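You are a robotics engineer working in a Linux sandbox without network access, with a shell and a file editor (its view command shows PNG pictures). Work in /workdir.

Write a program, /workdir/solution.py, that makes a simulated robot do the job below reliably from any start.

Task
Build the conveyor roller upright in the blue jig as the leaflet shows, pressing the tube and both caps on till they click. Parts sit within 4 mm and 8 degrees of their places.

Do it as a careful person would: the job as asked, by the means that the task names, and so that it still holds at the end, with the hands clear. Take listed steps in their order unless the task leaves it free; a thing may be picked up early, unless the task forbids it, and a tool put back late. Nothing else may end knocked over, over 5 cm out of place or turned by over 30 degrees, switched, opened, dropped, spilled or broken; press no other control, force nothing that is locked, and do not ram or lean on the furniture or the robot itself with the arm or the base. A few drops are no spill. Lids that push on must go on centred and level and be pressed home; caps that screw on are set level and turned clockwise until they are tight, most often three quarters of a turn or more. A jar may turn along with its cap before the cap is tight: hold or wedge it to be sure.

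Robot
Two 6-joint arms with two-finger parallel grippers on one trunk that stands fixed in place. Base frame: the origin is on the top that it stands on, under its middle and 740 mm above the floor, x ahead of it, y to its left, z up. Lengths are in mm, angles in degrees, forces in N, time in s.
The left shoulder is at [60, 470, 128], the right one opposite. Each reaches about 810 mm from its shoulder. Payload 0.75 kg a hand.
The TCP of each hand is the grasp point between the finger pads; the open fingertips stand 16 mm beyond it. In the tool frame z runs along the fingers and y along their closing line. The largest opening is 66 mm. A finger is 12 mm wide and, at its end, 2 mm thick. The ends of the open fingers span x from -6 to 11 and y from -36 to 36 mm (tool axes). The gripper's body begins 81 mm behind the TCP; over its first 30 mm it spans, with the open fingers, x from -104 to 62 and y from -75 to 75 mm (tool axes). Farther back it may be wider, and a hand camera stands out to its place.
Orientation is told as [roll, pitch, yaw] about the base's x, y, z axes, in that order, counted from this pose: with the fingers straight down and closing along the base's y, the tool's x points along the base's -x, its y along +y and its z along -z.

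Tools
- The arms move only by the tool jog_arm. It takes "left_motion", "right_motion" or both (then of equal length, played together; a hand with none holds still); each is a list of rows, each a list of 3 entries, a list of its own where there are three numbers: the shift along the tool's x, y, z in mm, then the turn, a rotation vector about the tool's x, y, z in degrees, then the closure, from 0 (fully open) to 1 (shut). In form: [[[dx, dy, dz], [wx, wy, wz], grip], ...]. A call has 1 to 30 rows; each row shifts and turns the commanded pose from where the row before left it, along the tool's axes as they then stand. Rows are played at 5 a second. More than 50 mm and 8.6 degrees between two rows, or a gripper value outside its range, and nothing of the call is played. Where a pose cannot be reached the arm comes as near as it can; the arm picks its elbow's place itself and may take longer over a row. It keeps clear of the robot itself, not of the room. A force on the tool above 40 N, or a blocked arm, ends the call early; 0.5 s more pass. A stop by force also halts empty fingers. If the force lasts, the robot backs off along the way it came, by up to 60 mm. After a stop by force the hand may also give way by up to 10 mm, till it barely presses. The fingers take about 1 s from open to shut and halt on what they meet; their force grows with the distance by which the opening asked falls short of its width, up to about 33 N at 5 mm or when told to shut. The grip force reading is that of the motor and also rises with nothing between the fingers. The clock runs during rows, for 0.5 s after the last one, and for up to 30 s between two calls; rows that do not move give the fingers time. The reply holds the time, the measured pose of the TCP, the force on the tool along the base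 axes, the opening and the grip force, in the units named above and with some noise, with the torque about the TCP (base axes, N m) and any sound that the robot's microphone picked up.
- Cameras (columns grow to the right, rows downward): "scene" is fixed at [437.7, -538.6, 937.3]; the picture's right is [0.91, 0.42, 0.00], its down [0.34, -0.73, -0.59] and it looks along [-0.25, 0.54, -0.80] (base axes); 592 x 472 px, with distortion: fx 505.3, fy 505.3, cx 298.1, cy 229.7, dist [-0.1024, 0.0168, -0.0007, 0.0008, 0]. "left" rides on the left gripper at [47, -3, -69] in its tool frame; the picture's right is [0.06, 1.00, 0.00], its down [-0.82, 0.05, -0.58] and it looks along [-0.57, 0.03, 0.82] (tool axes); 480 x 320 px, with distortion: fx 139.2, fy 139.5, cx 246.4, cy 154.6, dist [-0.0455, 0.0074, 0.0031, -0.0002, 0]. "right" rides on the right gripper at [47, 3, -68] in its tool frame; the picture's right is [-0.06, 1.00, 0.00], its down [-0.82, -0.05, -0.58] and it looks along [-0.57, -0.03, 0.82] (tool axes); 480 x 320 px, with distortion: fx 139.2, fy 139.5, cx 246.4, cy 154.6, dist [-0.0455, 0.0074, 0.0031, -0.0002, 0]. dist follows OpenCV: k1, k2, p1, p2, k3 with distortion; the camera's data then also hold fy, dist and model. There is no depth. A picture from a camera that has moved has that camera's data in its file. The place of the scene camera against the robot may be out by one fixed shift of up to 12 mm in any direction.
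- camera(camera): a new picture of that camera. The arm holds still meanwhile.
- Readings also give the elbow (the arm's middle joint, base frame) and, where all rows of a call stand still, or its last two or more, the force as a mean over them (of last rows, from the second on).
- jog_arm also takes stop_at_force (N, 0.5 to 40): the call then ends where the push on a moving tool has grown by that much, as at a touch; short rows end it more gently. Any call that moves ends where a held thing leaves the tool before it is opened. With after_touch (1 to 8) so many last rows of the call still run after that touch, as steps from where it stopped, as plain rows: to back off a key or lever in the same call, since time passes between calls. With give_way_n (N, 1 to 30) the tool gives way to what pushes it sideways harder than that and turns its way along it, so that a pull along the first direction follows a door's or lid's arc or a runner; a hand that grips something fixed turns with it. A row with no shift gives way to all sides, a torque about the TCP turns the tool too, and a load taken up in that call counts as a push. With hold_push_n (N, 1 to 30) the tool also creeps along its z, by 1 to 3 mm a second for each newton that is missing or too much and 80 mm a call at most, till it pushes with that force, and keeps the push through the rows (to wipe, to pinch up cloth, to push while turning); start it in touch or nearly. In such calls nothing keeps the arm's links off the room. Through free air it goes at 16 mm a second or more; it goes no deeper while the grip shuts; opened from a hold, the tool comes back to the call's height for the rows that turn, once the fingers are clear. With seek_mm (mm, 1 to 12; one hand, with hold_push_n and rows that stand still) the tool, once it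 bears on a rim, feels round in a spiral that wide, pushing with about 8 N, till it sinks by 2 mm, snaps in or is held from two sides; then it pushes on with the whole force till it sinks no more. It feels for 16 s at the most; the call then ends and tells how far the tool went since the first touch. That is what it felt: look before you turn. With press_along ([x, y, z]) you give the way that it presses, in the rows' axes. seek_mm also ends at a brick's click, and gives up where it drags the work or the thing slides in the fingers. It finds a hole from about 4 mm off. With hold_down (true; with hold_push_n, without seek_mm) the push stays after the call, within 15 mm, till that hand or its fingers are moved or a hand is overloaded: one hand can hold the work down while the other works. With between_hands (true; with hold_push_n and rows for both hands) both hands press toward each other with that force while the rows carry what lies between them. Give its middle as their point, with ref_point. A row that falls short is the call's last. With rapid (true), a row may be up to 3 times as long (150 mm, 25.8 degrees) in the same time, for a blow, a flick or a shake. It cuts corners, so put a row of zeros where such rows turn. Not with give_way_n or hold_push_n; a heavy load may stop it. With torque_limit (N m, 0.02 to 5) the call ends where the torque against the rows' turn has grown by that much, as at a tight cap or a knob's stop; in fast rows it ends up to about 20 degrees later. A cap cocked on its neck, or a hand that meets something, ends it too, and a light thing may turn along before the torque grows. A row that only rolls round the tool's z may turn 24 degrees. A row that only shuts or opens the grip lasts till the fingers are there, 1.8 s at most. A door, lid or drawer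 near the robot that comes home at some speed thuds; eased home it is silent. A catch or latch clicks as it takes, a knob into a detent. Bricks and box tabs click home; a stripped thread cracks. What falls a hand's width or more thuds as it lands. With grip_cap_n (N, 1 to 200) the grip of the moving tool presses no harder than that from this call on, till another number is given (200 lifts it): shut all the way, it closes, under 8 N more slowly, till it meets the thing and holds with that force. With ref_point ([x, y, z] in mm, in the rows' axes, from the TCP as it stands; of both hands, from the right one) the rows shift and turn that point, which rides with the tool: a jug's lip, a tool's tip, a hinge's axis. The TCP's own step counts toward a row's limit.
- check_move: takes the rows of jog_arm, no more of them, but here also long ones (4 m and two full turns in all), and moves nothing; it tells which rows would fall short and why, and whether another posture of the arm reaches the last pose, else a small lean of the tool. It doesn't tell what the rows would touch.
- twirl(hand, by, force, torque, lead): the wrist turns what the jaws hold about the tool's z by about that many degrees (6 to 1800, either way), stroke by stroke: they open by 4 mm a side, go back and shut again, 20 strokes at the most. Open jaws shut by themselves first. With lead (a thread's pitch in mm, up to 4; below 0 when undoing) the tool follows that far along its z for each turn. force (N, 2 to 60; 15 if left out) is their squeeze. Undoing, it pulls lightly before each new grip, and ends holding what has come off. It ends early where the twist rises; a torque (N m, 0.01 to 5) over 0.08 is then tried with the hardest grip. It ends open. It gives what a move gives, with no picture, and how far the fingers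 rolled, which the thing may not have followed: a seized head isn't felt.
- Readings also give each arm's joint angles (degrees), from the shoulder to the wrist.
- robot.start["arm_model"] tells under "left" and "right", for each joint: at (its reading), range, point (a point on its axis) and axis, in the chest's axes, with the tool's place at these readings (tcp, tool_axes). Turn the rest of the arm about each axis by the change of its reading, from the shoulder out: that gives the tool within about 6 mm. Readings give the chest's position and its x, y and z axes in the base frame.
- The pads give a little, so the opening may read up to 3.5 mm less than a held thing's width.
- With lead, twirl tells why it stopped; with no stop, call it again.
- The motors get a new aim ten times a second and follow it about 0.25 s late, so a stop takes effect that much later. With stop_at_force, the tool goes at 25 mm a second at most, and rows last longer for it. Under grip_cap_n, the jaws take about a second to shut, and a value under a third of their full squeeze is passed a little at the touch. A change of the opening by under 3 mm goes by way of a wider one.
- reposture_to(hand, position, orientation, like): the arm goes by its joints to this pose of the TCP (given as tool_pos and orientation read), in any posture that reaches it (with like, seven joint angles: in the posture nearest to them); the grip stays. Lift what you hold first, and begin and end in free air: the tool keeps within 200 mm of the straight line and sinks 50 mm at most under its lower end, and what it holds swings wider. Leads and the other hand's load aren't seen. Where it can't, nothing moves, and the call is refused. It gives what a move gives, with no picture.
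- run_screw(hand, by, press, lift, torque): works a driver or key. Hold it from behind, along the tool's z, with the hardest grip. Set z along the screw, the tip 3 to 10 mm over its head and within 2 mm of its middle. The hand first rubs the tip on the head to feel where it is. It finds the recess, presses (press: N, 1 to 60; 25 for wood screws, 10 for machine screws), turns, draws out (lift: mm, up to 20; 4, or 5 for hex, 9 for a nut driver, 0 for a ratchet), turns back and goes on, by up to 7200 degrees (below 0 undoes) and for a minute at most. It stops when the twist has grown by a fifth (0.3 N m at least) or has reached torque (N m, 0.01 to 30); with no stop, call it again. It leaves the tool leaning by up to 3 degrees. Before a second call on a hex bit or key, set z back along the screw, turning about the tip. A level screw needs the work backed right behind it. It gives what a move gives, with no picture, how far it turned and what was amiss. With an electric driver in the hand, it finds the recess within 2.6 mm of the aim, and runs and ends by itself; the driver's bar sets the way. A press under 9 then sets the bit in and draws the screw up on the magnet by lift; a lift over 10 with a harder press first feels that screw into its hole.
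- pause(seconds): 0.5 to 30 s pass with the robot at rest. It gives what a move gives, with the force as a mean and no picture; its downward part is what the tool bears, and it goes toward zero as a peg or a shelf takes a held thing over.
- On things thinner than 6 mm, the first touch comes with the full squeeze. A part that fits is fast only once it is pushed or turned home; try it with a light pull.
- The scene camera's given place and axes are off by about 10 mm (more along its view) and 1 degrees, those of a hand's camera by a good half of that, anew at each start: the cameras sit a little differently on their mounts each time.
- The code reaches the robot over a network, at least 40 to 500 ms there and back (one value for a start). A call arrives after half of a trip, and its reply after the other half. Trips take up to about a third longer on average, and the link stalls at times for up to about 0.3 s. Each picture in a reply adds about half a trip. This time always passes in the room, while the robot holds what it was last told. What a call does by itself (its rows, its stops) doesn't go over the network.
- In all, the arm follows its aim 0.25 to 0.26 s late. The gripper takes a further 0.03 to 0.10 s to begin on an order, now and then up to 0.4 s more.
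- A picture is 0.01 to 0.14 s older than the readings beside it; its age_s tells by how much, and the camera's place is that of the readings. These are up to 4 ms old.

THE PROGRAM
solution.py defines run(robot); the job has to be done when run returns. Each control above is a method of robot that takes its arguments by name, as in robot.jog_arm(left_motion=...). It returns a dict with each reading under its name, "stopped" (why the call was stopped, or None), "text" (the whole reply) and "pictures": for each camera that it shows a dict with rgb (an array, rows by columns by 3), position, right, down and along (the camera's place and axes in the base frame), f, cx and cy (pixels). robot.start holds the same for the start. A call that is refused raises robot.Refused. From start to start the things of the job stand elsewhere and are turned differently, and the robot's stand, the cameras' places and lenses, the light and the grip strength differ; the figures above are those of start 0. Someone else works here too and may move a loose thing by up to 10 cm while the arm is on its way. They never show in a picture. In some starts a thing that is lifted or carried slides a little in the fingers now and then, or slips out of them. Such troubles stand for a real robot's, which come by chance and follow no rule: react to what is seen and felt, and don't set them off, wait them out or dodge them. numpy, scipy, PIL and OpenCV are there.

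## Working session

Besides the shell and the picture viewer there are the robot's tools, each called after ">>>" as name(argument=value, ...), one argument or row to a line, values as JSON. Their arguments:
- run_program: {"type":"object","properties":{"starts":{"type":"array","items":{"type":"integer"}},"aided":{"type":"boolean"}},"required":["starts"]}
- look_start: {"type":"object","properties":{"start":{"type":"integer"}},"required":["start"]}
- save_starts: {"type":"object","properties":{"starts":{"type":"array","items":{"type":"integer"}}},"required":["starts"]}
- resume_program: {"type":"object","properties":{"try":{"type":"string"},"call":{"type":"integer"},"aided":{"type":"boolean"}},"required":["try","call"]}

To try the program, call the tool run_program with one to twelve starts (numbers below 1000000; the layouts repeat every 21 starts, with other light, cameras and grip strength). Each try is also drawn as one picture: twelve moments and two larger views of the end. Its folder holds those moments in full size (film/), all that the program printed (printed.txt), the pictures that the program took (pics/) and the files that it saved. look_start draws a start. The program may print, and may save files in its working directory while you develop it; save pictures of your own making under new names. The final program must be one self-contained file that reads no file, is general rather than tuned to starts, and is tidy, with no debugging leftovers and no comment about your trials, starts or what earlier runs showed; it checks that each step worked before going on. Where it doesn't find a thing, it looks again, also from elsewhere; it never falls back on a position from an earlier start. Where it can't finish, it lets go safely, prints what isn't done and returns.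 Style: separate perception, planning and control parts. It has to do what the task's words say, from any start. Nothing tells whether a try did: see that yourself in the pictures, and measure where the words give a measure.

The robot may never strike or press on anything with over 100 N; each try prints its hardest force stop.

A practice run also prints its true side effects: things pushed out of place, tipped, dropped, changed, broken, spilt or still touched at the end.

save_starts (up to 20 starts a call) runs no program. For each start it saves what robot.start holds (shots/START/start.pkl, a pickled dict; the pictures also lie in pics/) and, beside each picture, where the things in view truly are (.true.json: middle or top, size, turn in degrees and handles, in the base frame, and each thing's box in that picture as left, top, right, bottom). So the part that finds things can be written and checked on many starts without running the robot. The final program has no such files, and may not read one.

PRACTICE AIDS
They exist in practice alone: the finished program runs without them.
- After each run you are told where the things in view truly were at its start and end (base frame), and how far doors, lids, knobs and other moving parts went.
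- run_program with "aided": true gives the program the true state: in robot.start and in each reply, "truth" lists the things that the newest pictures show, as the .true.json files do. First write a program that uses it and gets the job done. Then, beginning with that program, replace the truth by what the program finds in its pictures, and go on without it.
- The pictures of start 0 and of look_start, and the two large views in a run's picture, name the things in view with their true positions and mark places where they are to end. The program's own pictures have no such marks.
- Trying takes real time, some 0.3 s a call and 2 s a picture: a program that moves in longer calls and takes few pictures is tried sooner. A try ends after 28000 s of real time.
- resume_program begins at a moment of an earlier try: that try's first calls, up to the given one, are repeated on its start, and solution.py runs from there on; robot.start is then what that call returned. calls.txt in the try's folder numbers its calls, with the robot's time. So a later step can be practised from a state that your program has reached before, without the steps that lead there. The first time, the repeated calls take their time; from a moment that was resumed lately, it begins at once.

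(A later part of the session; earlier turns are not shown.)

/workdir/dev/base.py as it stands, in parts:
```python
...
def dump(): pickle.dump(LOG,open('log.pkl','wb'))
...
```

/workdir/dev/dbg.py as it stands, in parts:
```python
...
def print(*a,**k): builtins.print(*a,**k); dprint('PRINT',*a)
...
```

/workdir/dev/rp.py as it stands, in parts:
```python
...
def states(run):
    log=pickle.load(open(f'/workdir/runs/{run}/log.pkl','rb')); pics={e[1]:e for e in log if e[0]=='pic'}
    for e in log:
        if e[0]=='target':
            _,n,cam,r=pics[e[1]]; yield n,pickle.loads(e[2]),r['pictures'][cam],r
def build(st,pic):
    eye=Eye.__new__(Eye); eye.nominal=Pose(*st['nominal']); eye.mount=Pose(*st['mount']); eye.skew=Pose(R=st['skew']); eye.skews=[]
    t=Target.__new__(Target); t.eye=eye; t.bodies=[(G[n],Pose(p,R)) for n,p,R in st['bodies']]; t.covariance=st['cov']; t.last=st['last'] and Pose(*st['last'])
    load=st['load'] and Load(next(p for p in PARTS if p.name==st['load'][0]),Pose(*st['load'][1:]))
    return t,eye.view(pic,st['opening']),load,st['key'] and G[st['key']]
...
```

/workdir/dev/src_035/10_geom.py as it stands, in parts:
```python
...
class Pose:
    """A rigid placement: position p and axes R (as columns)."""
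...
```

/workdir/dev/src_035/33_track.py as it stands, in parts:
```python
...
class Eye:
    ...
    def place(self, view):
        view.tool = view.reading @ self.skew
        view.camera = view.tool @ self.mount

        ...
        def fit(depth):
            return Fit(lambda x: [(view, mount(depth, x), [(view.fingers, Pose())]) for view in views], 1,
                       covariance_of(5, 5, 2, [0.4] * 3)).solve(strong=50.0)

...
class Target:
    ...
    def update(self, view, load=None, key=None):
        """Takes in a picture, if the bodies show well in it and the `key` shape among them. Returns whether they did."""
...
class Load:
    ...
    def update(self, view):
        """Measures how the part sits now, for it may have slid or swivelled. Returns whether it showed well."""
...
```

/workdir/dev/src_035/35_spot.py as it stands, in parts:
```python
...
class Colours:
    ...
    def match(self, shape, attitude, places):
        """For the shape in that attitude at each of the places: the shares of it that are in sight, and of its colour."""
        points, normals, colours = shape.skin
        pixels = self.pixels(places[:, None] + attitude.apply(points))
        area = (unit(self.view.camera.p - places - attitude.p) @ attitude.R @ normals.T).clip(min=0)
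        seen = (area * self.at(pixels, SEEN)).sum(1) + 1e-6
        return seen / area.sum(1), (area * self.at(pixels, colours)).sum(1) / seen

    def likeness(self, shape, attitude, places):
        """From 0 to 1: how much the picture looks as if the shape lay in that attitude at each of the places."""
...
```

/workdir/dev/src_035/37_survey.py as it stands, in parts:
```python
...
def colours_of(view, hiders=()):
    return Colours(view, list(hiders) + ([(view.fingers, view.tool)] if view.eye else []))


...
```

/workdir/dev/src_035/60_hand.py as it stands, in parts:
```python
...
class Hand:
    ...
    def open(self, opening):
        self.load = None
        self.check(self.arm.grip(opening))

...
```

```bash
cd /workdir/dev; cat src/35_spot.py src/37_survey.py; cat dbg.py; ls ../runs/036_start65 | head -30; cat mont.py
```

```text
# ---------------------------------------------------------------------------------------------
# Perception: spotting things on the bench by their colour and silhouette
# ---------------------------------------------------------------------------------------------

WITHIN_REACH = vec([-130, -520], [760, 1000])
WORK_AREA = vec([-130, -440], [700, 600])      # beyond it stand the things of other jobs
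AROUND = np.array([[np.cos(a), np.sin(a)] for a in np.radians(np.arange(0, 360, 30))])


def ramp(x, zero, one):
    return np.clip((x - zero) / (one - zero), 0, 1)


def colour_classes(rgb, seen):
    """How well each pixel fits each class; colours are judged against the green of the bench."""
    logs = cv2.GaussianBlur(np.log(rgb.astype(np.float32) + 6), (0, 0), 0.5)

    def tones(values):
        return values[..., 0] - values[..., 1], values[..., 2] - values[..., 1], values.mean(-1)

    red, blue, light = tones(logs)
    green = (red + blue < -0.18) & (red < -0.02) & (light > 3.9)
    red, blue, light = tones(logs - (np.median(logs[green], 0) if green.sum() > 200 else vec(4.83, 5.0, 4.83)))
    neutral = ramp(red, 0.07, 0.12) * ramp(red, 0.38, 0.28) * ramp(blue - red, 0.18, 0.1) * ramp(blue - red, -0.3, -0.2)
    classes = np.zeros((DARK + 1,) + light.shape, np.float32)
    classes[SEEN] = 1
    classes[BENCH] = ramp(red, 0.13, 0.08) * ramp(abs(blue), 0.19, 0.13) * ramp(light, -1.0, -0.65)
    classes[OTHER] = 1 - classes[BENCH]
    classes[BLUE] = ramp(blue - red, 0.1, 0.2) * ramp(blue, 0.14, 0.22)
    classes[YELLOW] = ramp(red, 0.05, 0.15) * ramp(blue, -0.12, -0.3)
    classes[RED] = ramp(red, 0.4, 0.6) * ramp(blue, -0.3, -0.15)
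    classes[WHITE] = neutral * ramp(light, -0.3, 0.0) * ramp(blue - red, 0.0, -0.05)
    classes[PAPER] = cv2.morphologyEx(classes[WHITE], cv2.MORPH_CLOSE, np.ones((17, 17))) * classes[OTHER]
    classes[GREY] = neutral * ramp(light, 0.2, 0.0) * ramp(light, -1.2, -0.9)
    classes[BLACK] = ramp(light, -0.65, -0.95)
    classes[DARK] = np.maximum(neutral * ramp(light, 0.2, 0.0), ramp(light, -0.4, -0.7) * ramp(red, 0.6, 0.4))
    return np.pad(classes * seen, ((0, 0), (1, 1), (1, 1)))


class Colours:
    """A picture's colour classes, leaving out what the given bodies (shape, pose) hide."""

    def __init__(self, view, hiders=()):
        self.view = view
        columns, rows = np.meshgrid(np.arange(1.5, view.size[0], 4), np.arange(1.5, view.size[1], 4))
        rays = view.rays(np.stack([columns, rows], -1).reshape(-1, 2)) @ view.camera.R.T
        points = view.camera.p + rays * (view.camera.p[2] / np.maximum(-rays[:, 2:], 0.2))
        seen = np.ones(len(points), bool)
        for shape, pose in hiders:
            seen &= ~shape.hides(pose.local(points), pose.local(view.camera.p), 3.0)
        seen = cv2.resize(seen.reshape(rows.shape).astype(np.float32), view.rgb.shape[1::-1])
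        self.classes = colour_classes(view.rgb, seen)

    def pixels(self, points):
        return self.view.project(self.view.camera.local(points))

    def at(self, pixels, colour):
        index = np.clip(pixels + 1.5, 0, self.view.size + 1).astype(int)
        return self.classes[colour, index[..., 1], index[..., 0]]

    def match(self, shape, attitude, places):
        """For the shape in that attitude at each of the places: the shares of it that are in sight, and of its colour."""
        points, normals, colours = shape.skin
        pixels = self.pixels(places[:, None] + attitude.apply(points))
        area = (unit(self.view.camera.p - places - attitude.p) @ attitude.R @ normals.T).clip(min=0)
        seen = (area * self.at(pixels, SEEN)).sum(1) + 1e-6
        return seen / area.sum(1), (area * self.at(pixels, colours)).sum(1) / seen

    def likeness(self, shape, attitude, places):
        """From 0 to 1: how much the picture looks as if the shape lay in that attitude at each of the places."""
        in_sight, within = self.match(shape, attitude, places)
        hull = self.pixels(places[:, None] + attitude.apply(shape.hull))
        corners = np.take_along_axis(hull, (hull @ AROUND.T).argmax(1)[..., None], 1)
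        sides = np.roll(corners, -1, 1) - corners
        length = np.linalg.norm(sides, axis=-1) + 1e-6
        margin = 1.2 + 0.025 * np.ptp(corners, axis=1).min(1)[:, None, None]
        rim = corners + margin * sides[..., ::-1] * vec(1, -1) / length[..., None]
        rim = np.stack([rim + share * sides for share in (0.2, 0.5, 0.8)])
        free = (length * self.at(rim, BENCH)).sum((0, 2))
        foreign = (length * (self.at(rim, OTHER) - self.at(rim, shape.colour))).sum((0, 2))
        around = (free + 0.5 * np.minimum(foreign, free)) / ((length * self.at(rim, SEEN)).sum((0, 2)) + 1e-6)
        return within * around * ramp(in_sight, 0.5, 0.9)

    def spot(self, shape, attitudes, allowed, most=2):
        """The likeliest sightings of the shape among the places that `allowed` passes, best first."""
        step = max(shape.radius / 2.5, 4.0)
        places = np.stack(np.meshgrid(*(np.arange(a, b, step) for a, b in WITHIN_REACH.T), [0.0]), -1).reshape(-1, 3)
        probes = self.pixels(places[:, None] + circle(0.8 * shape.radius, shape.radius / 2, 5)[0])
        places = places[self.at(probes, shape.colour).max(1) > 0.5]
        places = places[allowed(places)]
        if not len(places):
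            return []
        scores = np.array([self.likeness(shape, attitude, places) for attitude in attitudes])
        sightings = []
        while len(sightings) < most and scores.max() > 0.2:
            k, i = np.unravel_index(scores.argmax(), scores.shape)
            near = places[i] + level_grid(step, step, step / 4)
            fine = self.likeness(shape, attitudes[k], near)
            place = near[fine > fine.max() - 0.02].mean(0)
            sight = place - self.view.camera.p
            sightings.append(Sighting(attitudes[k].shifted(place), place, fine.max(), 0.025 * (sight @ sight) / -sight[2]))
            scores[:, np.linalg.norm(places - place, axis=1) < 50] = 0
        return sightings


Sighting = namedtuple("Sighting", "pose place score error")


def standing(yaws=(0,)):
    return [Pose(R=turn(yaw * UP)) for yaw in yaws]


def lying(shape, yaws, tilts):
    return [shape.resting(swivel(yaw, tilt)) for yaw in yaws for tilt in tilts]


def possible_attitudes(shape):
    """The ways in which a part that has fallen may have come to rest."""
    if shape is SPINDLE:
        return lying(shape, range(0, 180, 3), shape.tilts)
    if shape is TUBE:
        return standing() + lying(shape, range(0, 180, 15), shape.tilts)
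    return standing() + lying(shape, range(0, 360, 30), shape.tilts) + [shape.flipped(Pose())]


def agreed(sightings):
    """The sighting that most of the others bear out, moved to their mean place, with their summed merit."""
    best = None
    for one in sightings:
        group = [s for s in sightings if s.error >= one.error and norm(s.place - one.place) < 15 + 1.5 * s.error]
        merit = sum(s.score ** 3 for s in group)
        weights = [s.score ** 3 / s.error ** 2 for s in group]
        lead, place = group[int(np.argmax(weights))], np.average([s.place for s in group], 0, weights)
        if best is None or merit > best.score:
            best = Sighting(lead.pose.shifted(place - lead.place), place, merit, lead.error)
    return best


def spot_leaflet(pictures):
    """The pose of the leaflet that fits all the pictures (as Colours) best, and how well it fits."""
    def fit(yaw, places, count, gap):
        across, upward = np.linspace(-0.9, 0.9, count + 1), np.linspace(0.08, 0.92, count)
        inner, outer = (np.vstack([LEAFLET.on_face(vec(-1, 1) * (1 + out / 210), upward),
                                   LEAFLET.on_face(across, [-out / 300, 1 + out / 300])]) for out in (-gap, gap))
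        R, total = turn(yaw * UP), 0
        for picture in pictures:
            facing = (picture.view.camera.p - places - R @ LEAFLET.FOOT) @ (R @ LEAFLET.NORMAL) > 0
            face, within, beyond = (picture.pixels(places[:, None] + points @ R.T)
                                    for points in (LEAFLET.on_face(across, upward), inner, outer))
            border = picture.at(within, PAPER) * (picture.at(beyond, SEEN) + picture.at(beyond, BENCH) - 2 * picture.at(beyond, PAPER))
            total = total + facing * (border.mean(1) + (0.3 * picture.at(face, WHITE) - picture.at(face, BENCH)).mean(1))
        return total.max(), yaw, places[total.argmax()]

    everywhere = level_grid(600, 400, 40) + vec(100, 0, 0)
    best = max((fit(yaw, everywhere, 3, 35) for yaw in range(0, 360, 12)), key=lambda f: f[0])
    for half in (100, 50, 25):
        places = best[2] + level_grid(half, half, half / 5)
        best = max((fit(best[1] + k * half / 25, places, 8, half / 4) for k in range(-4, 5)), key=lambda f: f[0])
    return Pose(best[2], turn(best[1] * UP)), best[0]


# ---------------------------------------------------------------------------------------------
# Perception: what stands where on the bench
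# ---------------------------------------------------------------------------------------------

SURE = 0.5        # likeness from which a sighting is believed
PLAIN = 0.75      # and from which there is no need to look further


def colours_of(view, hiders=()):
    return Colours(view, list(hiders) + ([(view.fingers, view.tool)] if view.eye else []))


def off_the_robot(places):
    x, y = places[:, 0], places[:, 1]
    return (np.hypot(x, y) > 50) & (np.hypot(np.maximum(x - 60, 0), abs(y) - 470) > 110)


def in_work_area(places):
    return off_the_robot(places) & ((places[:, :2] > WORK_AREA[0]) & (places[:, :2] < WORK_AREA[1])).all(1)


def adjust(views, sightings):
    """Corrects the cameras and the hands' skews so that the views agree; returns the place of each shape.

    `sightings` lists for each shape (index of the view, sighting).
    """
    eyes = list(dict.fromkeys(view.eye for view in views))
    spread = np.hstack([[4, 4, 3, 3, 3, 3] if eye else [10, 10, 10, 0.7, 0.7, 0.7] for eye in eyes] + [0.3] * 3 * len(views))
    heights = [shape.plate[2] if shape.plate else shape.height / 2 for shape in sightings]
    rays = [(k, i, unit(views[i].camera.local(s.place + heights[k] * UP)), s.score)
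            for k, group in enumerate(sightings.values()) for i, s in group]

    def parts_of(x):
        shared, own, places = np.split(x, [6 * len(eyes), len(spread)])
        return dict(zip(eyes, shared.reshape(-1, 6))), own.reshape(-1, 3), places.reshape(-1, 2)

    def cameras(shared, own):
        for view, wobble in zip(views, own):
            change = Pose(shared[view.eye][:3], turn(shared[view.eye][3:] + wobble))
            yield view.tool @ change @ view.eye.mount if view.eye else view.camera @ change

    def misfit(x):
        shared, own, places = parts_of(x)
        poses = list(cameras(shared, own))
        off = np.array([(unit(poses[i].local([*places[k], heights[k]])) - ray) * score / 0.006 for k, i, ray, score in rays])
        return np.r_[(off / (1 + (off * off).sum(1, keepdims=True) / 4) ** 0.25).ravel(), x[:len(spread)] / spread]

    guess = [np.mean([s.place[:2] for _, s in group], 0) for group in sightings.values()]
    shared, own, places = parts_of(least_squares(misfit, np.hstack([0 * spread] + guess), max_nfev=15).x)
    for view, camera in zip(views, list(cameras(shared, own))):
        view.camera = camera
    for eye in filter(None, eyes):
        eye.skew = eye.skew @ Pose(R=turn(shared[eye][3:]))
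    return {shape: vec(*place, 0) for shape, place in zip(sightings, places)}


def spot_all(pictures):
    """The poses of the jig and the standing parts that the pictures (as Colours) show, by shape."""
    sightings, poses = {}, {}
    for shape in [JIG] + [part.shape for part in PARTS[1:]]:
        attitudes = standing(range(0, 90, 10)) if shape is JIG else standing()
        seen = [(i, s) for i, picture in enumerate(pictures) for s in picture.spot(shape, attitudes, in_work_area)]
        best = agreed([s._replace(error=2 * s.error) for _, s in seen])
        group = [(i, s) for i, s in seen if s.score > 0.9 * SURE and norm(s.place - best.place) < 25 + 3 * s.error]
        if group:
            sightings[shape], poses[shape] = group, best.pose
    places = adjust([picture.view for picture in pictures], sightings) if sightings else {}
    return {shape: Pose(place, poses[shape].R) for shape, place in places.items()}


def spot_holder(pictures, taken):
    """The pose of the spindle's holder, clear of the `taken` bodies (the leaflet is as white), or None."""
    def allowed(places):
        return in_work_area(places) & (gap_to(places, taken) > 25)

    best = agreed([s for picture in pictures for s in picture.spot(HOLDER, standing(range(0, 180, 30)), allowed)])
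    return best.pose if best and best.score > PLAIN ** 3 else None


def map_cell(pictures):
    """What the pictures (as Colours) show of the bench before the work has begun, or None if the jig is missing."""
    cell, found = Cell(), spot_all(pictures)
    if JIG not in found:
        return None
    leaflet, likeness = spot_leaflet(pictures)
    cell.jig, cell.leaflet = found[JIG], leaflet if likeness > SURE else None
    cell.loose = {part: found[part.shape] for part in PARTS if part.shape in found}
    cell.holder = spot_holder(pictures, cell.surroundings() + cell.stack())
    if cell.holder:
        cell.loose[PARTS[0]] = cell.holder.shifted(HOLDER_FLOOR * UP)
    return cell


def spot_near(picture, shape, attitudes, place, within, taken=(), least=SURE):
    """The best sighting within that distance of the place and not on the `taken` bodies, if it can be believed."""
    def allowed(places):
        near = np.linalg.norm((places - place)[:, :2], axis=1) < within
        return near & off_the_robot(places) & (gap_to(places + 10 * UP, taken) > 0)

    return next((s for s in picture.spot(shape, attitudes, allowed, most=1) if s.score > least), None)


def spot_lost(picture, shape, taken, mirages):
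    """Sightings of the shape in any attitude, with bench around it, other than on the `taken` bodies and at the `mirages`."""
    def allowed(places):
        fresh = np.all([np.linalg.norm((places - mirage)[:, :2], axis=1) > 25 for mirage in mirages], 0)
        around = picture.pixels(places[:, None] + circle(shape.radius + 22, 0, 12)[0])
        on_bench = picture.at(around, BENCH).sum(1) > 0.4 * picture.at(around, SEEN).sum(1) + 0.5
        return fresh & on_bench & off_the_robot(places) & (gap_to(places + 15 * UP, taken) > 0)

    return [s for s in picture.spot(shape, possible_attitudes(shape), allowed) if s.score > 0.8 * SURE]


def thread_contrast(picture, pose):
    """How plainly a lying spindle shows the dark band of its thread, between tip and shaft, near the foot of that pose."""
    along, across = np.meshgrid(np.arange(-30.0, 56), np.arange(-3.0, 4))
    points = pose.p + along[..., None] * pose.axis + across[..., None] * np.cross(UP, pose.axis)
    light = sample(picture.view.tones, picture.pixels(points)).mean(-1).max(0)
    return max(min(light[k:k + 3].max(), light[k + 19:k + 25].mean()) - light[k + 6:k + 15].mean() for k in range(60))


def recognise_spindle(pictures, place):
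    """The pose of the spindle that lies near that place, its foot at the threaded end, or None."""
    sightings = [(picture, spot_near(picture, SPINDLE, possible_attitudes(SPINDLE), place, 45, least=PLAIN)) for picture in pictures]
    ends = [(thread_contrast(picture, pose), pose) for picture, sighting in sightings if sighting
            for pose in (sighting.pose, SPINDLE.flipped(sighting.pose))]
    return max(ends, key=lambda end: end[0])[1] if ends else None


def recognise(pictures, shape, place):
    """The pose of a part near that place, in the attitude whose outline fits one hand's pictures best, or None."""
    if shape is SPINDLE:
        return recognise_spindle(pictures, place)
    best, pose = 0, None
    for attitude in possible_attitudes(shape):
        sighting = spot_near(pictures[0], shape, [attitude], place, 45, least=0.6 * SURE)
        if sighting:
            target = Target(copy(pictures[0].view.eye), [(shape, sighting.pose)], 4)
            fits = [target.fit for picture in pictures if target.update(picture.view)]
            merit = sum(fit.merit for fit in fits)
            if merit > best and max(fit.share for fit in fits) > 0.52:
                best, pose = merit, target.base
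    return pose


def shows_colour(view, shape, pose):
    """Whether the picture has the shape's colours where it is supposed to be."""
    view.eye.place(view)
    return colours_of(view).match(shape, Pose(R=pose.R), pose.p[None])[1][0] > 0.55


# ======================= debug instrumentation (not part of the program) =======================
import pickle, builtins, time as _time, traceback, sys as _sys
from PIL import Image, ImageDraw
np.set_printoptions(precision=1, suppress=True, linewidth=220)
_dbg=open('debug.txt','w'); LOG=[]; TRUTH={}; _N=[0]; _T0=_time.time(); _JOB=[]; _FITS=[]
def dprint(*a,**k): builtins.print(*a,**k,file=_dbg,flush=True)
def print(*a,**k): builtins.print(*a,**k); dprint('PRINT',*a)
KEY=dict(zip(PARTS,('steel','black','roller','yellow','red')))
def _truth(r):
    for t in r.get('truth') or []: TRUTH[t['name'].split()[0]]=t
def _tr(part):
    t=TRUTH.get(KEY[part]); return t and (t['centre'],t['tilt'])
class _Robot:
    def __init__(s,r): s._r=r; s.start=r.start; s.Refused=r.Refused; s.calls=0; _truth(r.start)
    def __getattr__(s,n):
        def call(**k):
            r=getattr(s._r,n)(**k); s.calls+=1; _truth(r)
            if n=='camera': _N[0]+=1; LOG.append(('pic',_N[0],k['camera'],r))
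            if r.get('stopped') and 'left the tool' in r['stopped']: dprint('   !!SLIP at',r['left_tool_pos'],r['right_tool_pos'])
            if r.get('stopped') or r.get('heard'): dprint('   !!',n,'call',s.calls,'t',r.get('time'),'stopped',r.get('stopped'),'heard',r.get('heard'))
            ex={a:b for a,b in r.items() if not a.startswith(('left_','right_','chest','left joints','right joints')) and a not in('text','truth','pictures','time','stopped','heard','taken')}
            ex.pop('stops so far',0)
            if ex and not r.get('stopped'): dprint('   !!extra',n,ex)
            return r
        return call
def _overlay(fit,name,z=3):
    view=fit.scene(fit.x)[0][0]; tr=[t for t in fit.traces(range(fit.fitted)) if t.picture==0]; box=(140,0,350,230)
    im=Image.fromarray((255*(view.rgb/255.)**.7).astype(np.uint8)).crop(box); im=im.resize((int(im.width*z),int(im.height*z)),Image.BICUBIC); d=ImageDraw.Draw(im)
    for t in tr:
        for u,v in (t.pixels+.5-box[:2])*z: d.ellipse([u-.6,v-.6,u+.6,v+.6],fill=[(255,0,255),(0,255,255),(255,255,0),(255,128,0),(255,0,0),(0,255,0)][t.body%6])
    im.save(f'ov_{_N[0]:03d}_{name}.jpg',quality=88)
def _wrap(cls,name,before=None,after=None):
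    f=getattr(cls,name)
    def g(self,*a,**k):
        c=before(self,*a,**k) if before else None
        r=f(self,*a,**k)
        if after: after(self,r,c,*a,**k)
        return r
    setattr(cls,name,g)
def _fa(s,r,c,*a,**k):
    _FITS.append(r); who=[_sys._getframe(i).f_locals.get('self') for i in (2,3)]
    if len(_FITS)<3 and not any(f.name=='recognise' for f in traceback.extract_stack()): _overlay(r,''.join(type(w).__name__[0] for w in who if w)+str(len(_FITS)))
_wrap(Fit,'solve',after=_fa)
def _tb(s,view,load=None,key=None):
    _FITS.clear(); LOG.append(('target',_N[0],pickle.dumps(dict(bodies=[(_SN[sh],p.p,p.R) for sh,p in s.bodies],cov=s.covariance,last=s.last and (s.last.p,s.last.R),skew=s.eye.skew.R,mount=(s.eye.mount.p,s.eye.mount.R),nominal=(s.eye.nominal.p,s.eye.nominal.R),opening=view.fingers.half*2,load=load and (load.part.name,load.pose.p,load.pose.R),key=key and _SN[key]))))
_SN={globals()[n]:n for n in 'JIG HOLDER SPINDLE PULLEY TUBE BEARING_CAP SPINDLE_CAP'.split()}
def _ta(s,r,c,view,load=None,key=None):
    if any(f.name=='recognise' for f in traceback.extract_stack()):
        if r and s.fit.share>.5: dprint(f'      hyp pic{_N[0]} merit {s.fit.merit:.0f} share {s.fit.share:.2f}',s.bodies[0][0].middle(s.base),s.base.axis)
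        return
    for f in _FITS: dprint(f'  pic{_N[0]} target',r,'d',f.x[:3],'yaw %.1f'%f.x[3],'dskew',f.x[4:7],'own',f.x[10:],'sup',(100*f.support).astype(int),f.shown,'skew',rotvec(s.eye.skew.R),'base',s.base.p)
_wrap(Target,'update',_tb,_ta)
def _lb(s,view):
    _FITS.clear(); LOG.append(('load',_N[0],(s.part.name,s.pose.p,s.pose.R,view.eye.mount.p,view.eye.mount.R,view.fingers.half*2)))
def _la(s,r,c,view):
    dprint(f'  pic{_N[0]} load',r,*[(f.x,int(100*f.support[0]),int(f.shown[0])) for f in _FITS[:2]],[round(float(f.merit)) for f in _FITS],'H',s.pose.p,'slant %.1f'%s.slant,'truth',_tr(s.part))
_wrap(Load,'update',_lb,_la)
_wrap(Eye,'calibrate',after=lambda s,r,c,v:dprint('mount',s.mount.p,rotvec(s.nominal.R.T@s.mount.R),_FITS[-1].support))
def _ga(s,r,c,*poses,**k):
    g=poses[-1]; p=s.pose; who=_sys._getframe(2).f_code.co_name
    dprint(f'      {who} t{s.arm.reply["time"]} c{s.link.robot.calls} p',p.p,'err',p.p-g.p,rotvec(p.R@g.R.T),'F',np.array(s.arm.reply[s.arm.side+'_contact_force']),'w',s.arm.opening,*(('foot',(p@s.load.pose).p) if s.load else ()))
_wrap(Hand,'go',after=_ga)
def _mb(s,*a,**k): return s.kin.joints(s.pose),s.kin.joints(s.sent),s.reply['time']
_wrap(Arm,'move',_mb,lambda s,r,c,goals,*a,**k:LOG.append(('move',s.side,c,s.kin.joints(goals[-1]),s.kin.joints(s.sent),s.kin.joints(s.pose),s.reply['time'],k,r,s.friction.middle)))
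def _pa(s,r,c,poses,*a,**k):
    if _sys._getframe(2).f_code.co_name=='push_home': dprint(f'      press c{s.link.robot.calls} p',s.pose.p,'F',np.array(s.reply[s.side+'_contact_force']),'w',s.opening)
_wrap(Arm,'play',after=_pa)
_wrap(Arm,'grip',after=lambda s,r,c,o:dprint('   grip',o,'->',s.opening,s.reply[s.side+'_grip_force']))
for _n in ('grasp','peep','enter','feel_in','push_home','let_go','set_down','swing_up'):
    if hasattr(Hand,_n): _wrap(Hand,_n,before=lambda s,*a,_n=_n,**k:dprint(' -',_n,s.load and _tr(s.load.part)))
for _n in ('fetch','deliver','inspect','search','put_down','look_over_stack','press_again','examine','drag_out'):
    if hasattr(Job,_n): _wrap(Job,_n,before=lambda s,part,*a,_n=_n,**k:dprint('==',_n,part.name,s.side,'real %.0f'%(_time.time()-_T0),'truth',_tr(part)))
_nm=next_move
def next_move(planners,part,*a):
    cell=planners[0].cell; m=_nm(planners,part,*a); dprint('  plan',m and (m.side,round(float(m.cost),1),m.stance,m.direct),'pose',cell.loose[part].p,cell.loose[part].axis); return m
def _sa(s,r,c):
    c=s.cell; dprint('survey jig',c.jig.p,'leaflet',c.leaflet and (c.leaflet.p,round(float(azimuth(c.leaflet.R[:,0])))),'skews',[rotvec(h.eye.skew.R) for h in s.hands.values()])
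    for p,q in c.loose.items(): dprint('   ',p.name,q.p,_tr(p))
_wrap(Job,'survey',after=_sa)
_run=run
def run(robot):
    try: _run(_Robot(robot))
    except Exception as e: dprint(traceback.format_exc()); builtins.print('CRASH',repr(e))
    finally:
        dprint('END real %.0f cpu %.0f'%(_time.time()-_T0,_time.process_time())); pickle.dump(LOG,open('log.pkl','wb'))
calls.txt
debug.txt
film
film.png
log.pkl
ov_008_E1.jpg
ov_008_E2.jpg
ov_010_T1.jpg
ov_011_T1.jpg
ov_012_T1.jpg
ov_013_L1.jpg
ov_013_L2.jpg
ov_014_L1.jpg
ov_014_L2.jpg
ov_014_T1.jpg
ov_015_L1.jpg
ov_015_L2.jpg
ov_015_T1.jpg
ov_016_T1.jpg
ov_017_T1.jpg
ov_018_T1.jpg
ov_019_T1.jpg
ov_020_T1.jpg
ov_021_L1.jpg
ov_022_L1.jpg
ov_022_T1.jpg
ov_023_L1.jpg
ov_023_L2.jpg
ov_023_T1.jpg
ov_024_L1.jpg
import sys,glob,os
from PIL import Image, ImageDraw
def mont(files,out,cols=4,scale=1.0,crop=None):
    ims=[]
    for f in files:
        im=Image.open(f).convert('RGB') if isinstance(f,str) else Image.fromarray(f)
        if crop: im=im.crop(crop)
        if scale!=1: im=im.resize((int(im.width*scale),int(im.height*scale)),Image.BICUBIC)
        if isinstance(f,str): ImageDraw.Draw(im).text((3,3),os.path.basename(f),fill=(255,255,0))
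        ims.append(im)
    w=max(i.width for i in ims);h=max(i.height for i in ims)
    W=Image.new('RGB',(w*min(cols,len(ims)),h*((len(ims)+cols-1)//cols)))
    for j,im in enumerate(ims): W.paste(im,((j%cols)*w,(j//cols)*h))
    W.save(out)
if __name__=='__main__':
    mont(sys.argv[4:],sys.argv[1],int(sys.argv[2]),float(sys.argv[3]))
```

```bash
cd /workdir/dev; R=../runs/036_start65; python mont.py /tmp/a.png 3 0.7 $R/ov_042_T1.jpg $R/ov_043_T1.jpg $R/ov_044_T1.jpg $R/ov_046_T1.jpg $R/ov_050_T1.jpg $R/ov_052_T1.jpg; cat off.py rp.py
```

```text
import glob,pickle,json,sys,time
for f in sorted(glob.glob('/workdir/dev/src/[1-4]*.py')): exec(compile(open(f).read(),f,'exec'))
from PIL import Image, ImageDraw
from mont import mont
np.set_printoptions(precision=2, suppress=True, linewidth=200)
def readpose(r,side): return Pose(r[side+'_tool_pos'],Rotation.from_euler('xyz',r[side+'_orientation'],degrees=True).as_matrix()@FINGERS_DOWN)
def overlay(fit,i=0,box=None,z=3,size=110):
    tr=[t for t in fit.traces() if t[0]==i]; view=fit.scene(fit.x)[i][0]
    if box is None:
        P=tr[0][5]; c=(P.max(0)+P.min(0))/2 if len(P) else view.middle; box=np.r_[c-size/2,c+size/2].round().astype(int)
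    im=Image.fromarray((255*(view.rgb/255.)**.7).astype(np.uint8)).crop(tuple(box)); im=im.resize((int(im.width*z),int(im.height*z)),Image.BICUBIC); d=ImageDraw.Draw(im)
    for t in tr:
        for u,v in (t[5]+.5-box[:2])*z: d.ellipse([u-.6,v-.6,u+.6,v+.6],fill=[(255,0,255),(0,255,255),(255,255,0),(255,128,0)][t[1]%4])
    return np.array(im)
# replay helpers for logged target updates
from off import *
import off
G=vars(off)
def states(run):
    log=pickle.load(open(f'/workdir/runs/{run}/log.pkl','rb')); pics={e[1]:e for e in log if e[0]=='pic'}
    for e in log:
        if e[0]=='target':
            _,n,cam,r=pics[e[1]]; yield n,pickle.loads(e[2]),r['pictures'][cam],r
def build(st,pic):
    eye=Eye.__new__(Eye); eye.nominal=Pose(*st['nominal']); eye.mount=Pose(*st['mount']); eye.skew=Pose(R=st['skew']); eye.skews=[]
    t=Target.__new__(Target); t.eye=eye; t.bodies=[(G[n],Pose(p,R)) for n,p,R in st['bodies']]; t.covariance=st['cov']; t.last=st['last'] and Pose(*st['last'])
    load=st['load'] and Load(next(p for p in PARTS if p.name==st['load'][0]),Pose(*st['load'][1:]))
    return t,eye.view(pic,st['opening']),load,st['key'] and G[st['key']]
FITS=[]
_s=Fit.solve
def solve(self,*a,**k):
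    r=_s(self,*a,**k); FITS.append(r); return r
Fit.solve=solve
def keypoint(t,view,key):
    shape=key or t.bodies[-1][0]
    return (view.reading@t.eye.skew).local(t.top_of(shape))
def draw(fit,box=(140,0,350,230),z=3):
    view=fit.scene(fit.x)[0][0]; tr=[t for t in fit.traces(range(fit.fitted)) if t.picture==0]
    im=Image.fromarray((255*(view.rgb/255.)**.7).astype(np.uint8)).crop(box); im=im.resize((int(im.width*z),int(im.height*z)),Image.BICUBIC); d=ImageDraw.Draw(im)
    for t in tr:
        for u,v in (t.pixels+.5-box[:2])*z: d.ellipse([u-.6,v-.6,u+.6,v+.6],fill=[(255,0,255),(0,255,255),(255,255,0),(255,128,0),(255,0,0),(0,255,0)][t.body%6])
    return np.array(im)
```

View /tmp/a.png

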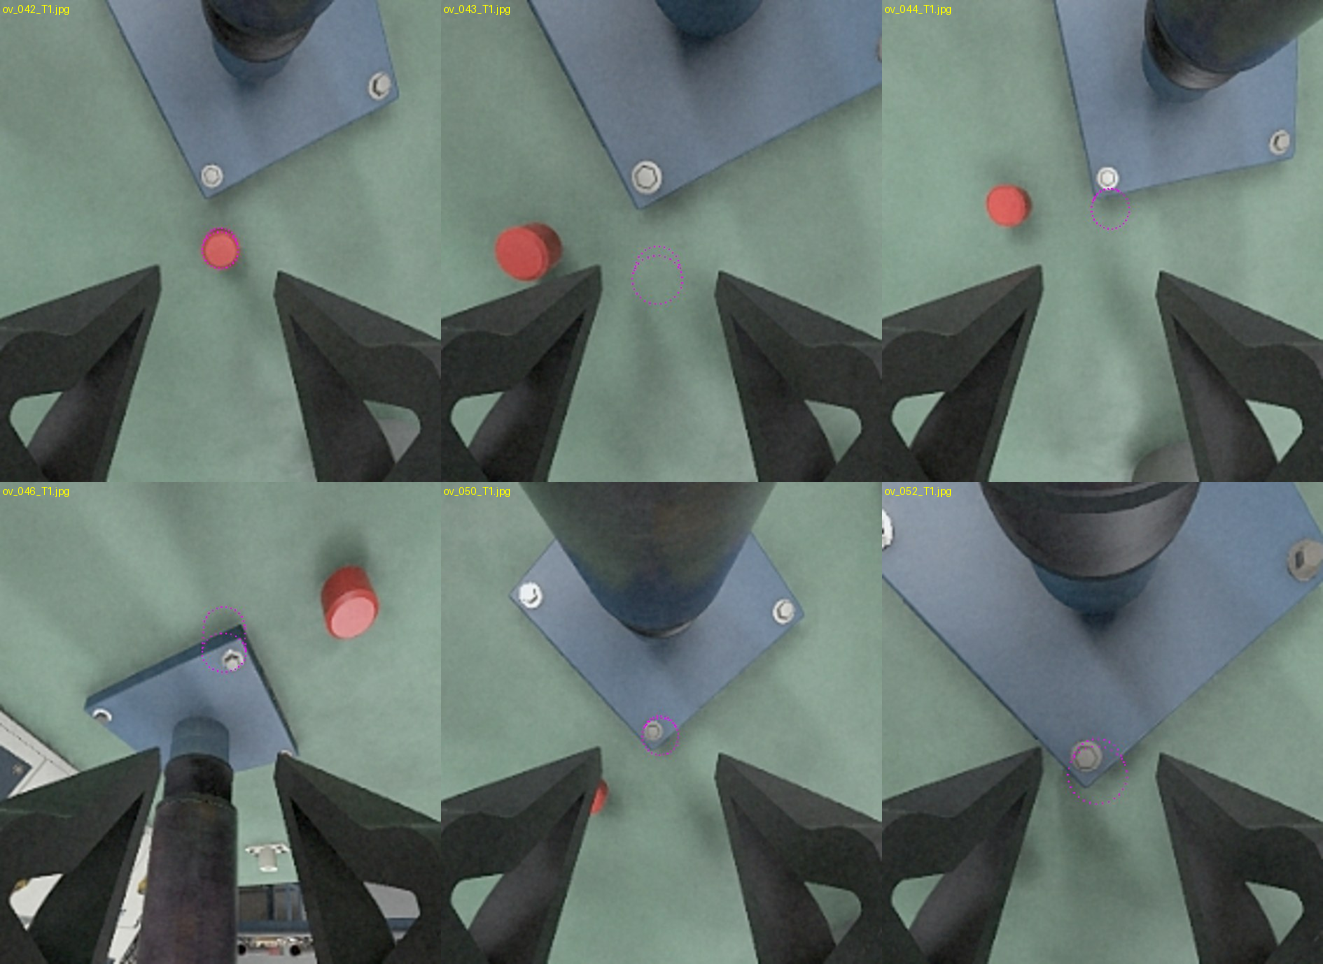

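```bash
cd /workdir/dev; cat > t35.py <<'EOF'
from rp import *
import os,re
runs=[os.path.basename(d) for p in sys.argv[1:] for d in sorted(glob.glob('/workdir/runs/'+p)) if os.path.exists(d+'/log.pkl')]
out=[]
for run in runs:
    seen=set()
    sts=list(states(run)); cnt={}
    for n,*_ in sts: cnt[n]=cnt.get(n,0)+1
    for n,st,pic,r in sts:
        if st['load'] or not st['key'] or len(st['bodies'])>2 or cnt[n]>2 or st['bodies'][0][0]=='JIG': continue
        t,view,load,key=build(st,pic)
        ok=t.update(view,load,key)
        if not ok: continue
        view.eye.place(view)
        pose=t.last_pose
        c=colours_of(view)
        a,m=c.match(key,Pose(R=pose.R),pose.p[None]); l=c.likeness(key,Pose(R=pose.R),pose.p[None])
        out.append((st['key'],run,n,round(float(m[0]),2),round(float(a[0]),2),round(float(l[0]),2),round(float(t.fit.share),2),bool(pose.stands),st['last'] is None))
pickle.dump(out,open('/tmp/t35.pkl','wb'))
for k in sorted({o[0] for o in out}):
    os_=sorted([o for o in out if o[0]==k],key=lambda o:o[3])
    print(k,len(os_),np.percentile([o[3] for o in os_],[5,25,50]))
    for o in os_[:14]: print('   ',o[1:])
EOF
time python t35.py '028*' '029*' '036*' '035*' '033*' '027*' '026*' 2>&1 | tail -90
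```

```text
BEARING_CAP 107 [0.91 0.97 0.98]
    ('036_start71', 38, 0.84, 1.0, 0.53, 0.79, True, False)
    ('028_start50', 35, 0.85, 1.0, 0.66, 0.82, True, False)
    ('028_start47', 35, 0.89, 1.0, 0.68, 0.74, True, False)
    ('029_start58', 34, 0.89, 1.0, 0.83, 0.62, True, False)
    ('036_start71', 37, 0.89, 1.0, 0.57, 0.85, True, False)
    ('028_start50', 34, 0.91, 1.0, 0.61, 0.81, True, False)
    ('036_start68', 36, 0.91, 1.0, 0.75, 0.76, True, False)
    ('028_start46', 35, 0.92, 1.0, 0.85, 0.72, True, False)
    ('029_start58', 33, 0.92, 1.0, 0.88, 0.71, True, False)
    ('029_start63', 55, 0.92, 1.0, 0.73, 0.83, True, False)
    ('036_start68', 35, 0.92, 1.0, 0.74, 0.83, True, False)
    ('035_start61', 50, 0.93, 1.0, 0.73, 0.76, True, True)
    ('028_start40', 38, 0.94, 1.0, 0.82, 0.78, True, False)
    ('028_start47', 34, 0.94, 1.0, 0.7, 0.78, True, False)
PULLEY 127 [0.71 0.94 0.96]
    ('033_start61', 85, 0.49, 1.0, 0.25, 0.67, False, False)
    ('033_start61', 66, 0.5, 1.0, 0.2, 0.68, False, False)
    ('033_start61', 65, 0.62, 1.0, 0.44, 0.69, False, False)
    ('033_start61', 84, 0.63, 1.0, 0.49, 0.74, False, False)
    ('033_start61', 83, 0.67, 0.99, 0.62, 0.78, False, True)
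    ('033_start61', 64, 0.68, 0.99, 0.57, 0.8, False, True)
    ('028_start48', 18, 0.69, 1.0, 0.53, 0.68, True, False)
    ('033_start61', 59, 0.75, 0.99, 0.64, 0.75, False, False)
    ('028_start48', 17, 0.77, 1.0, 0.62, 0.69, True, False)
    ('029_start60', 18, 0.79, 1.0, 0.73, 0.75, True, False)
    ('033_start61', 58, 0.79, 1.0, 0.71, 0.77, False, False)
    ('035_start61', 29, 0.82, 1.0, 0.67, 0.71, False, False)
    ('029_start60', 17, 0.83, 1.0, 0.78, 0.69, True, False)
    ('028_start43', 19, 0.84, 1.0, 0.76, 0.58, True, False)
SPINDLE 105 [0.56 0.62 0.67]
    ('028_start40', 9, 0.52, 1.0, 0.36, 0.71, True, False)
    ('036_start70', 12, 0.52, 1.0, 0.51, 0.73, True, False)
    ('029_start56', 10, 0.53, 1.0, 0.34, 0.63, True, False)
    ('029_start61', 10, 0.54, 1.0, 0.48, 0.71, True, False)
    ('028_start40', 10, 0.55, 1.0, 0.5, 0.68, True, False)
    ('036_start64', 12, 0.56, 1.0, 0.54, 0.74, True, False)
    ('036_start65', 12, 0.56, 1.0, 0.47, 0.76, True, False)
    ('028_start41', 10, 0.57, 1.0, 0.47, 0.7, True, False)
    ('028_start43', 10, 0.57, 1.0, 0.55, 0.68, True, False)
    ('028_start48', 10, 0.57, 1.0, 0.51, 0.72, True, False)
    ('029_start60', 10, 0.57, 1.0, 0.5, 0.72, True, False)
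    ('029_start62', 10, 0.57, 1.0, 0.55, 0.66, True, False)
    ('028_start42', 10, 0.58, 1.0, 0.34, 0.55, True, False)
    ('028_start44', 10, 0.58, 1.0, 0.57, 0.65, True, False)
SPINDLE_CAP 109 [0.34 0.95 0.99]
    ('036_start65', 44, 0.0, 1.0, 0.0, 0.46, True, True)
    ('036_start65', 46, 0.0, 1.0, 0.0, 0.49, True, True)
    ('036_start65', 48, 0.0, 1.0, 0.0, 0.43, True, True)
    ('036_start65', 50, 0.0, 1.0, 0.0, 0.45, True, True)
    ('036_start65', 51, 0.0, 1.0, 0.0, 0.44, True, False)
    ('036_start65', 52, 0.0, 1.0, 0.0, 0.45, True, False)
    ('028_start45', 54, 0.86, 1.0, 0.18, 0.76, True, False)
    ('036_start53', 47, 0.87, 1.0, 0.23, 0.67, True, False)
    ('028_start40', 47, 0.9, 1.0, 0.1, 0.75, True, False)
    ('029_start58', 42, 0.9, 1.0, 0.19, 0.94, True, False)
    ('036_start68', 44, 0.9, 1.0, 0.29, 0.85, True, False)
    ('036_start73', 44, 0.9, 1.0, 0.68, 0.72, True, False)
    ('028_start46', 44, 0.91, 1.0, 0.13, 0.81, True, False)
    ('036_start71', 46, 0.92, 1.0, 0.38, 0.76, True, False)
TUBE 114 [0.69 0.76 0.81]
    ('029_start56', 28, 0.63, 1.0, 0.54, 0.89, True, True)
    ('029_start56', 29, 0.66, 1.0, 0.58, 0.91, True, False)
    ('036_start73', 26, 0.66, 1.0, 0.57, 0.8, True, True)
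    ('029_start59', 31, 0.67, 1.0, 0.43, 0.91, True, True)
    ('029_start52', 24, 0.68, 1.0, 0.64, 0.88, True, True)
    ('029_start55', 27, 0.68, 1.0, 0.62, 0.9, True, True)
    ('029_start59', 32, 0.7, 1.0, 0.53, 0.88, True, False)
    ('029_start58', 24, 0.71, 1.0, 0.58, 0.95, True, True)
    ('036_start68', 26, 0.71, 1.0, 0.58, 0.87, True, True)
    ('028_start48', 24, 0.72, 1.0, 0.69, 0.93, True, True)
    ('036_start71', 28, 0.72, 0.97, 0.63, 0.86, True, True)
    ('036_start73', 27, 0.72, 1.0, 0.65, 0.73, True, False)
    ('028_start42', 24, 0.73, 0.93, 0.67, 0.92, True, True)
    ('029_start58', 26, 0.73, 1.0, 0.59, 0.9, True, False)
real	1m51.706s
user	2m38.521s
sys	0m5.959s
```

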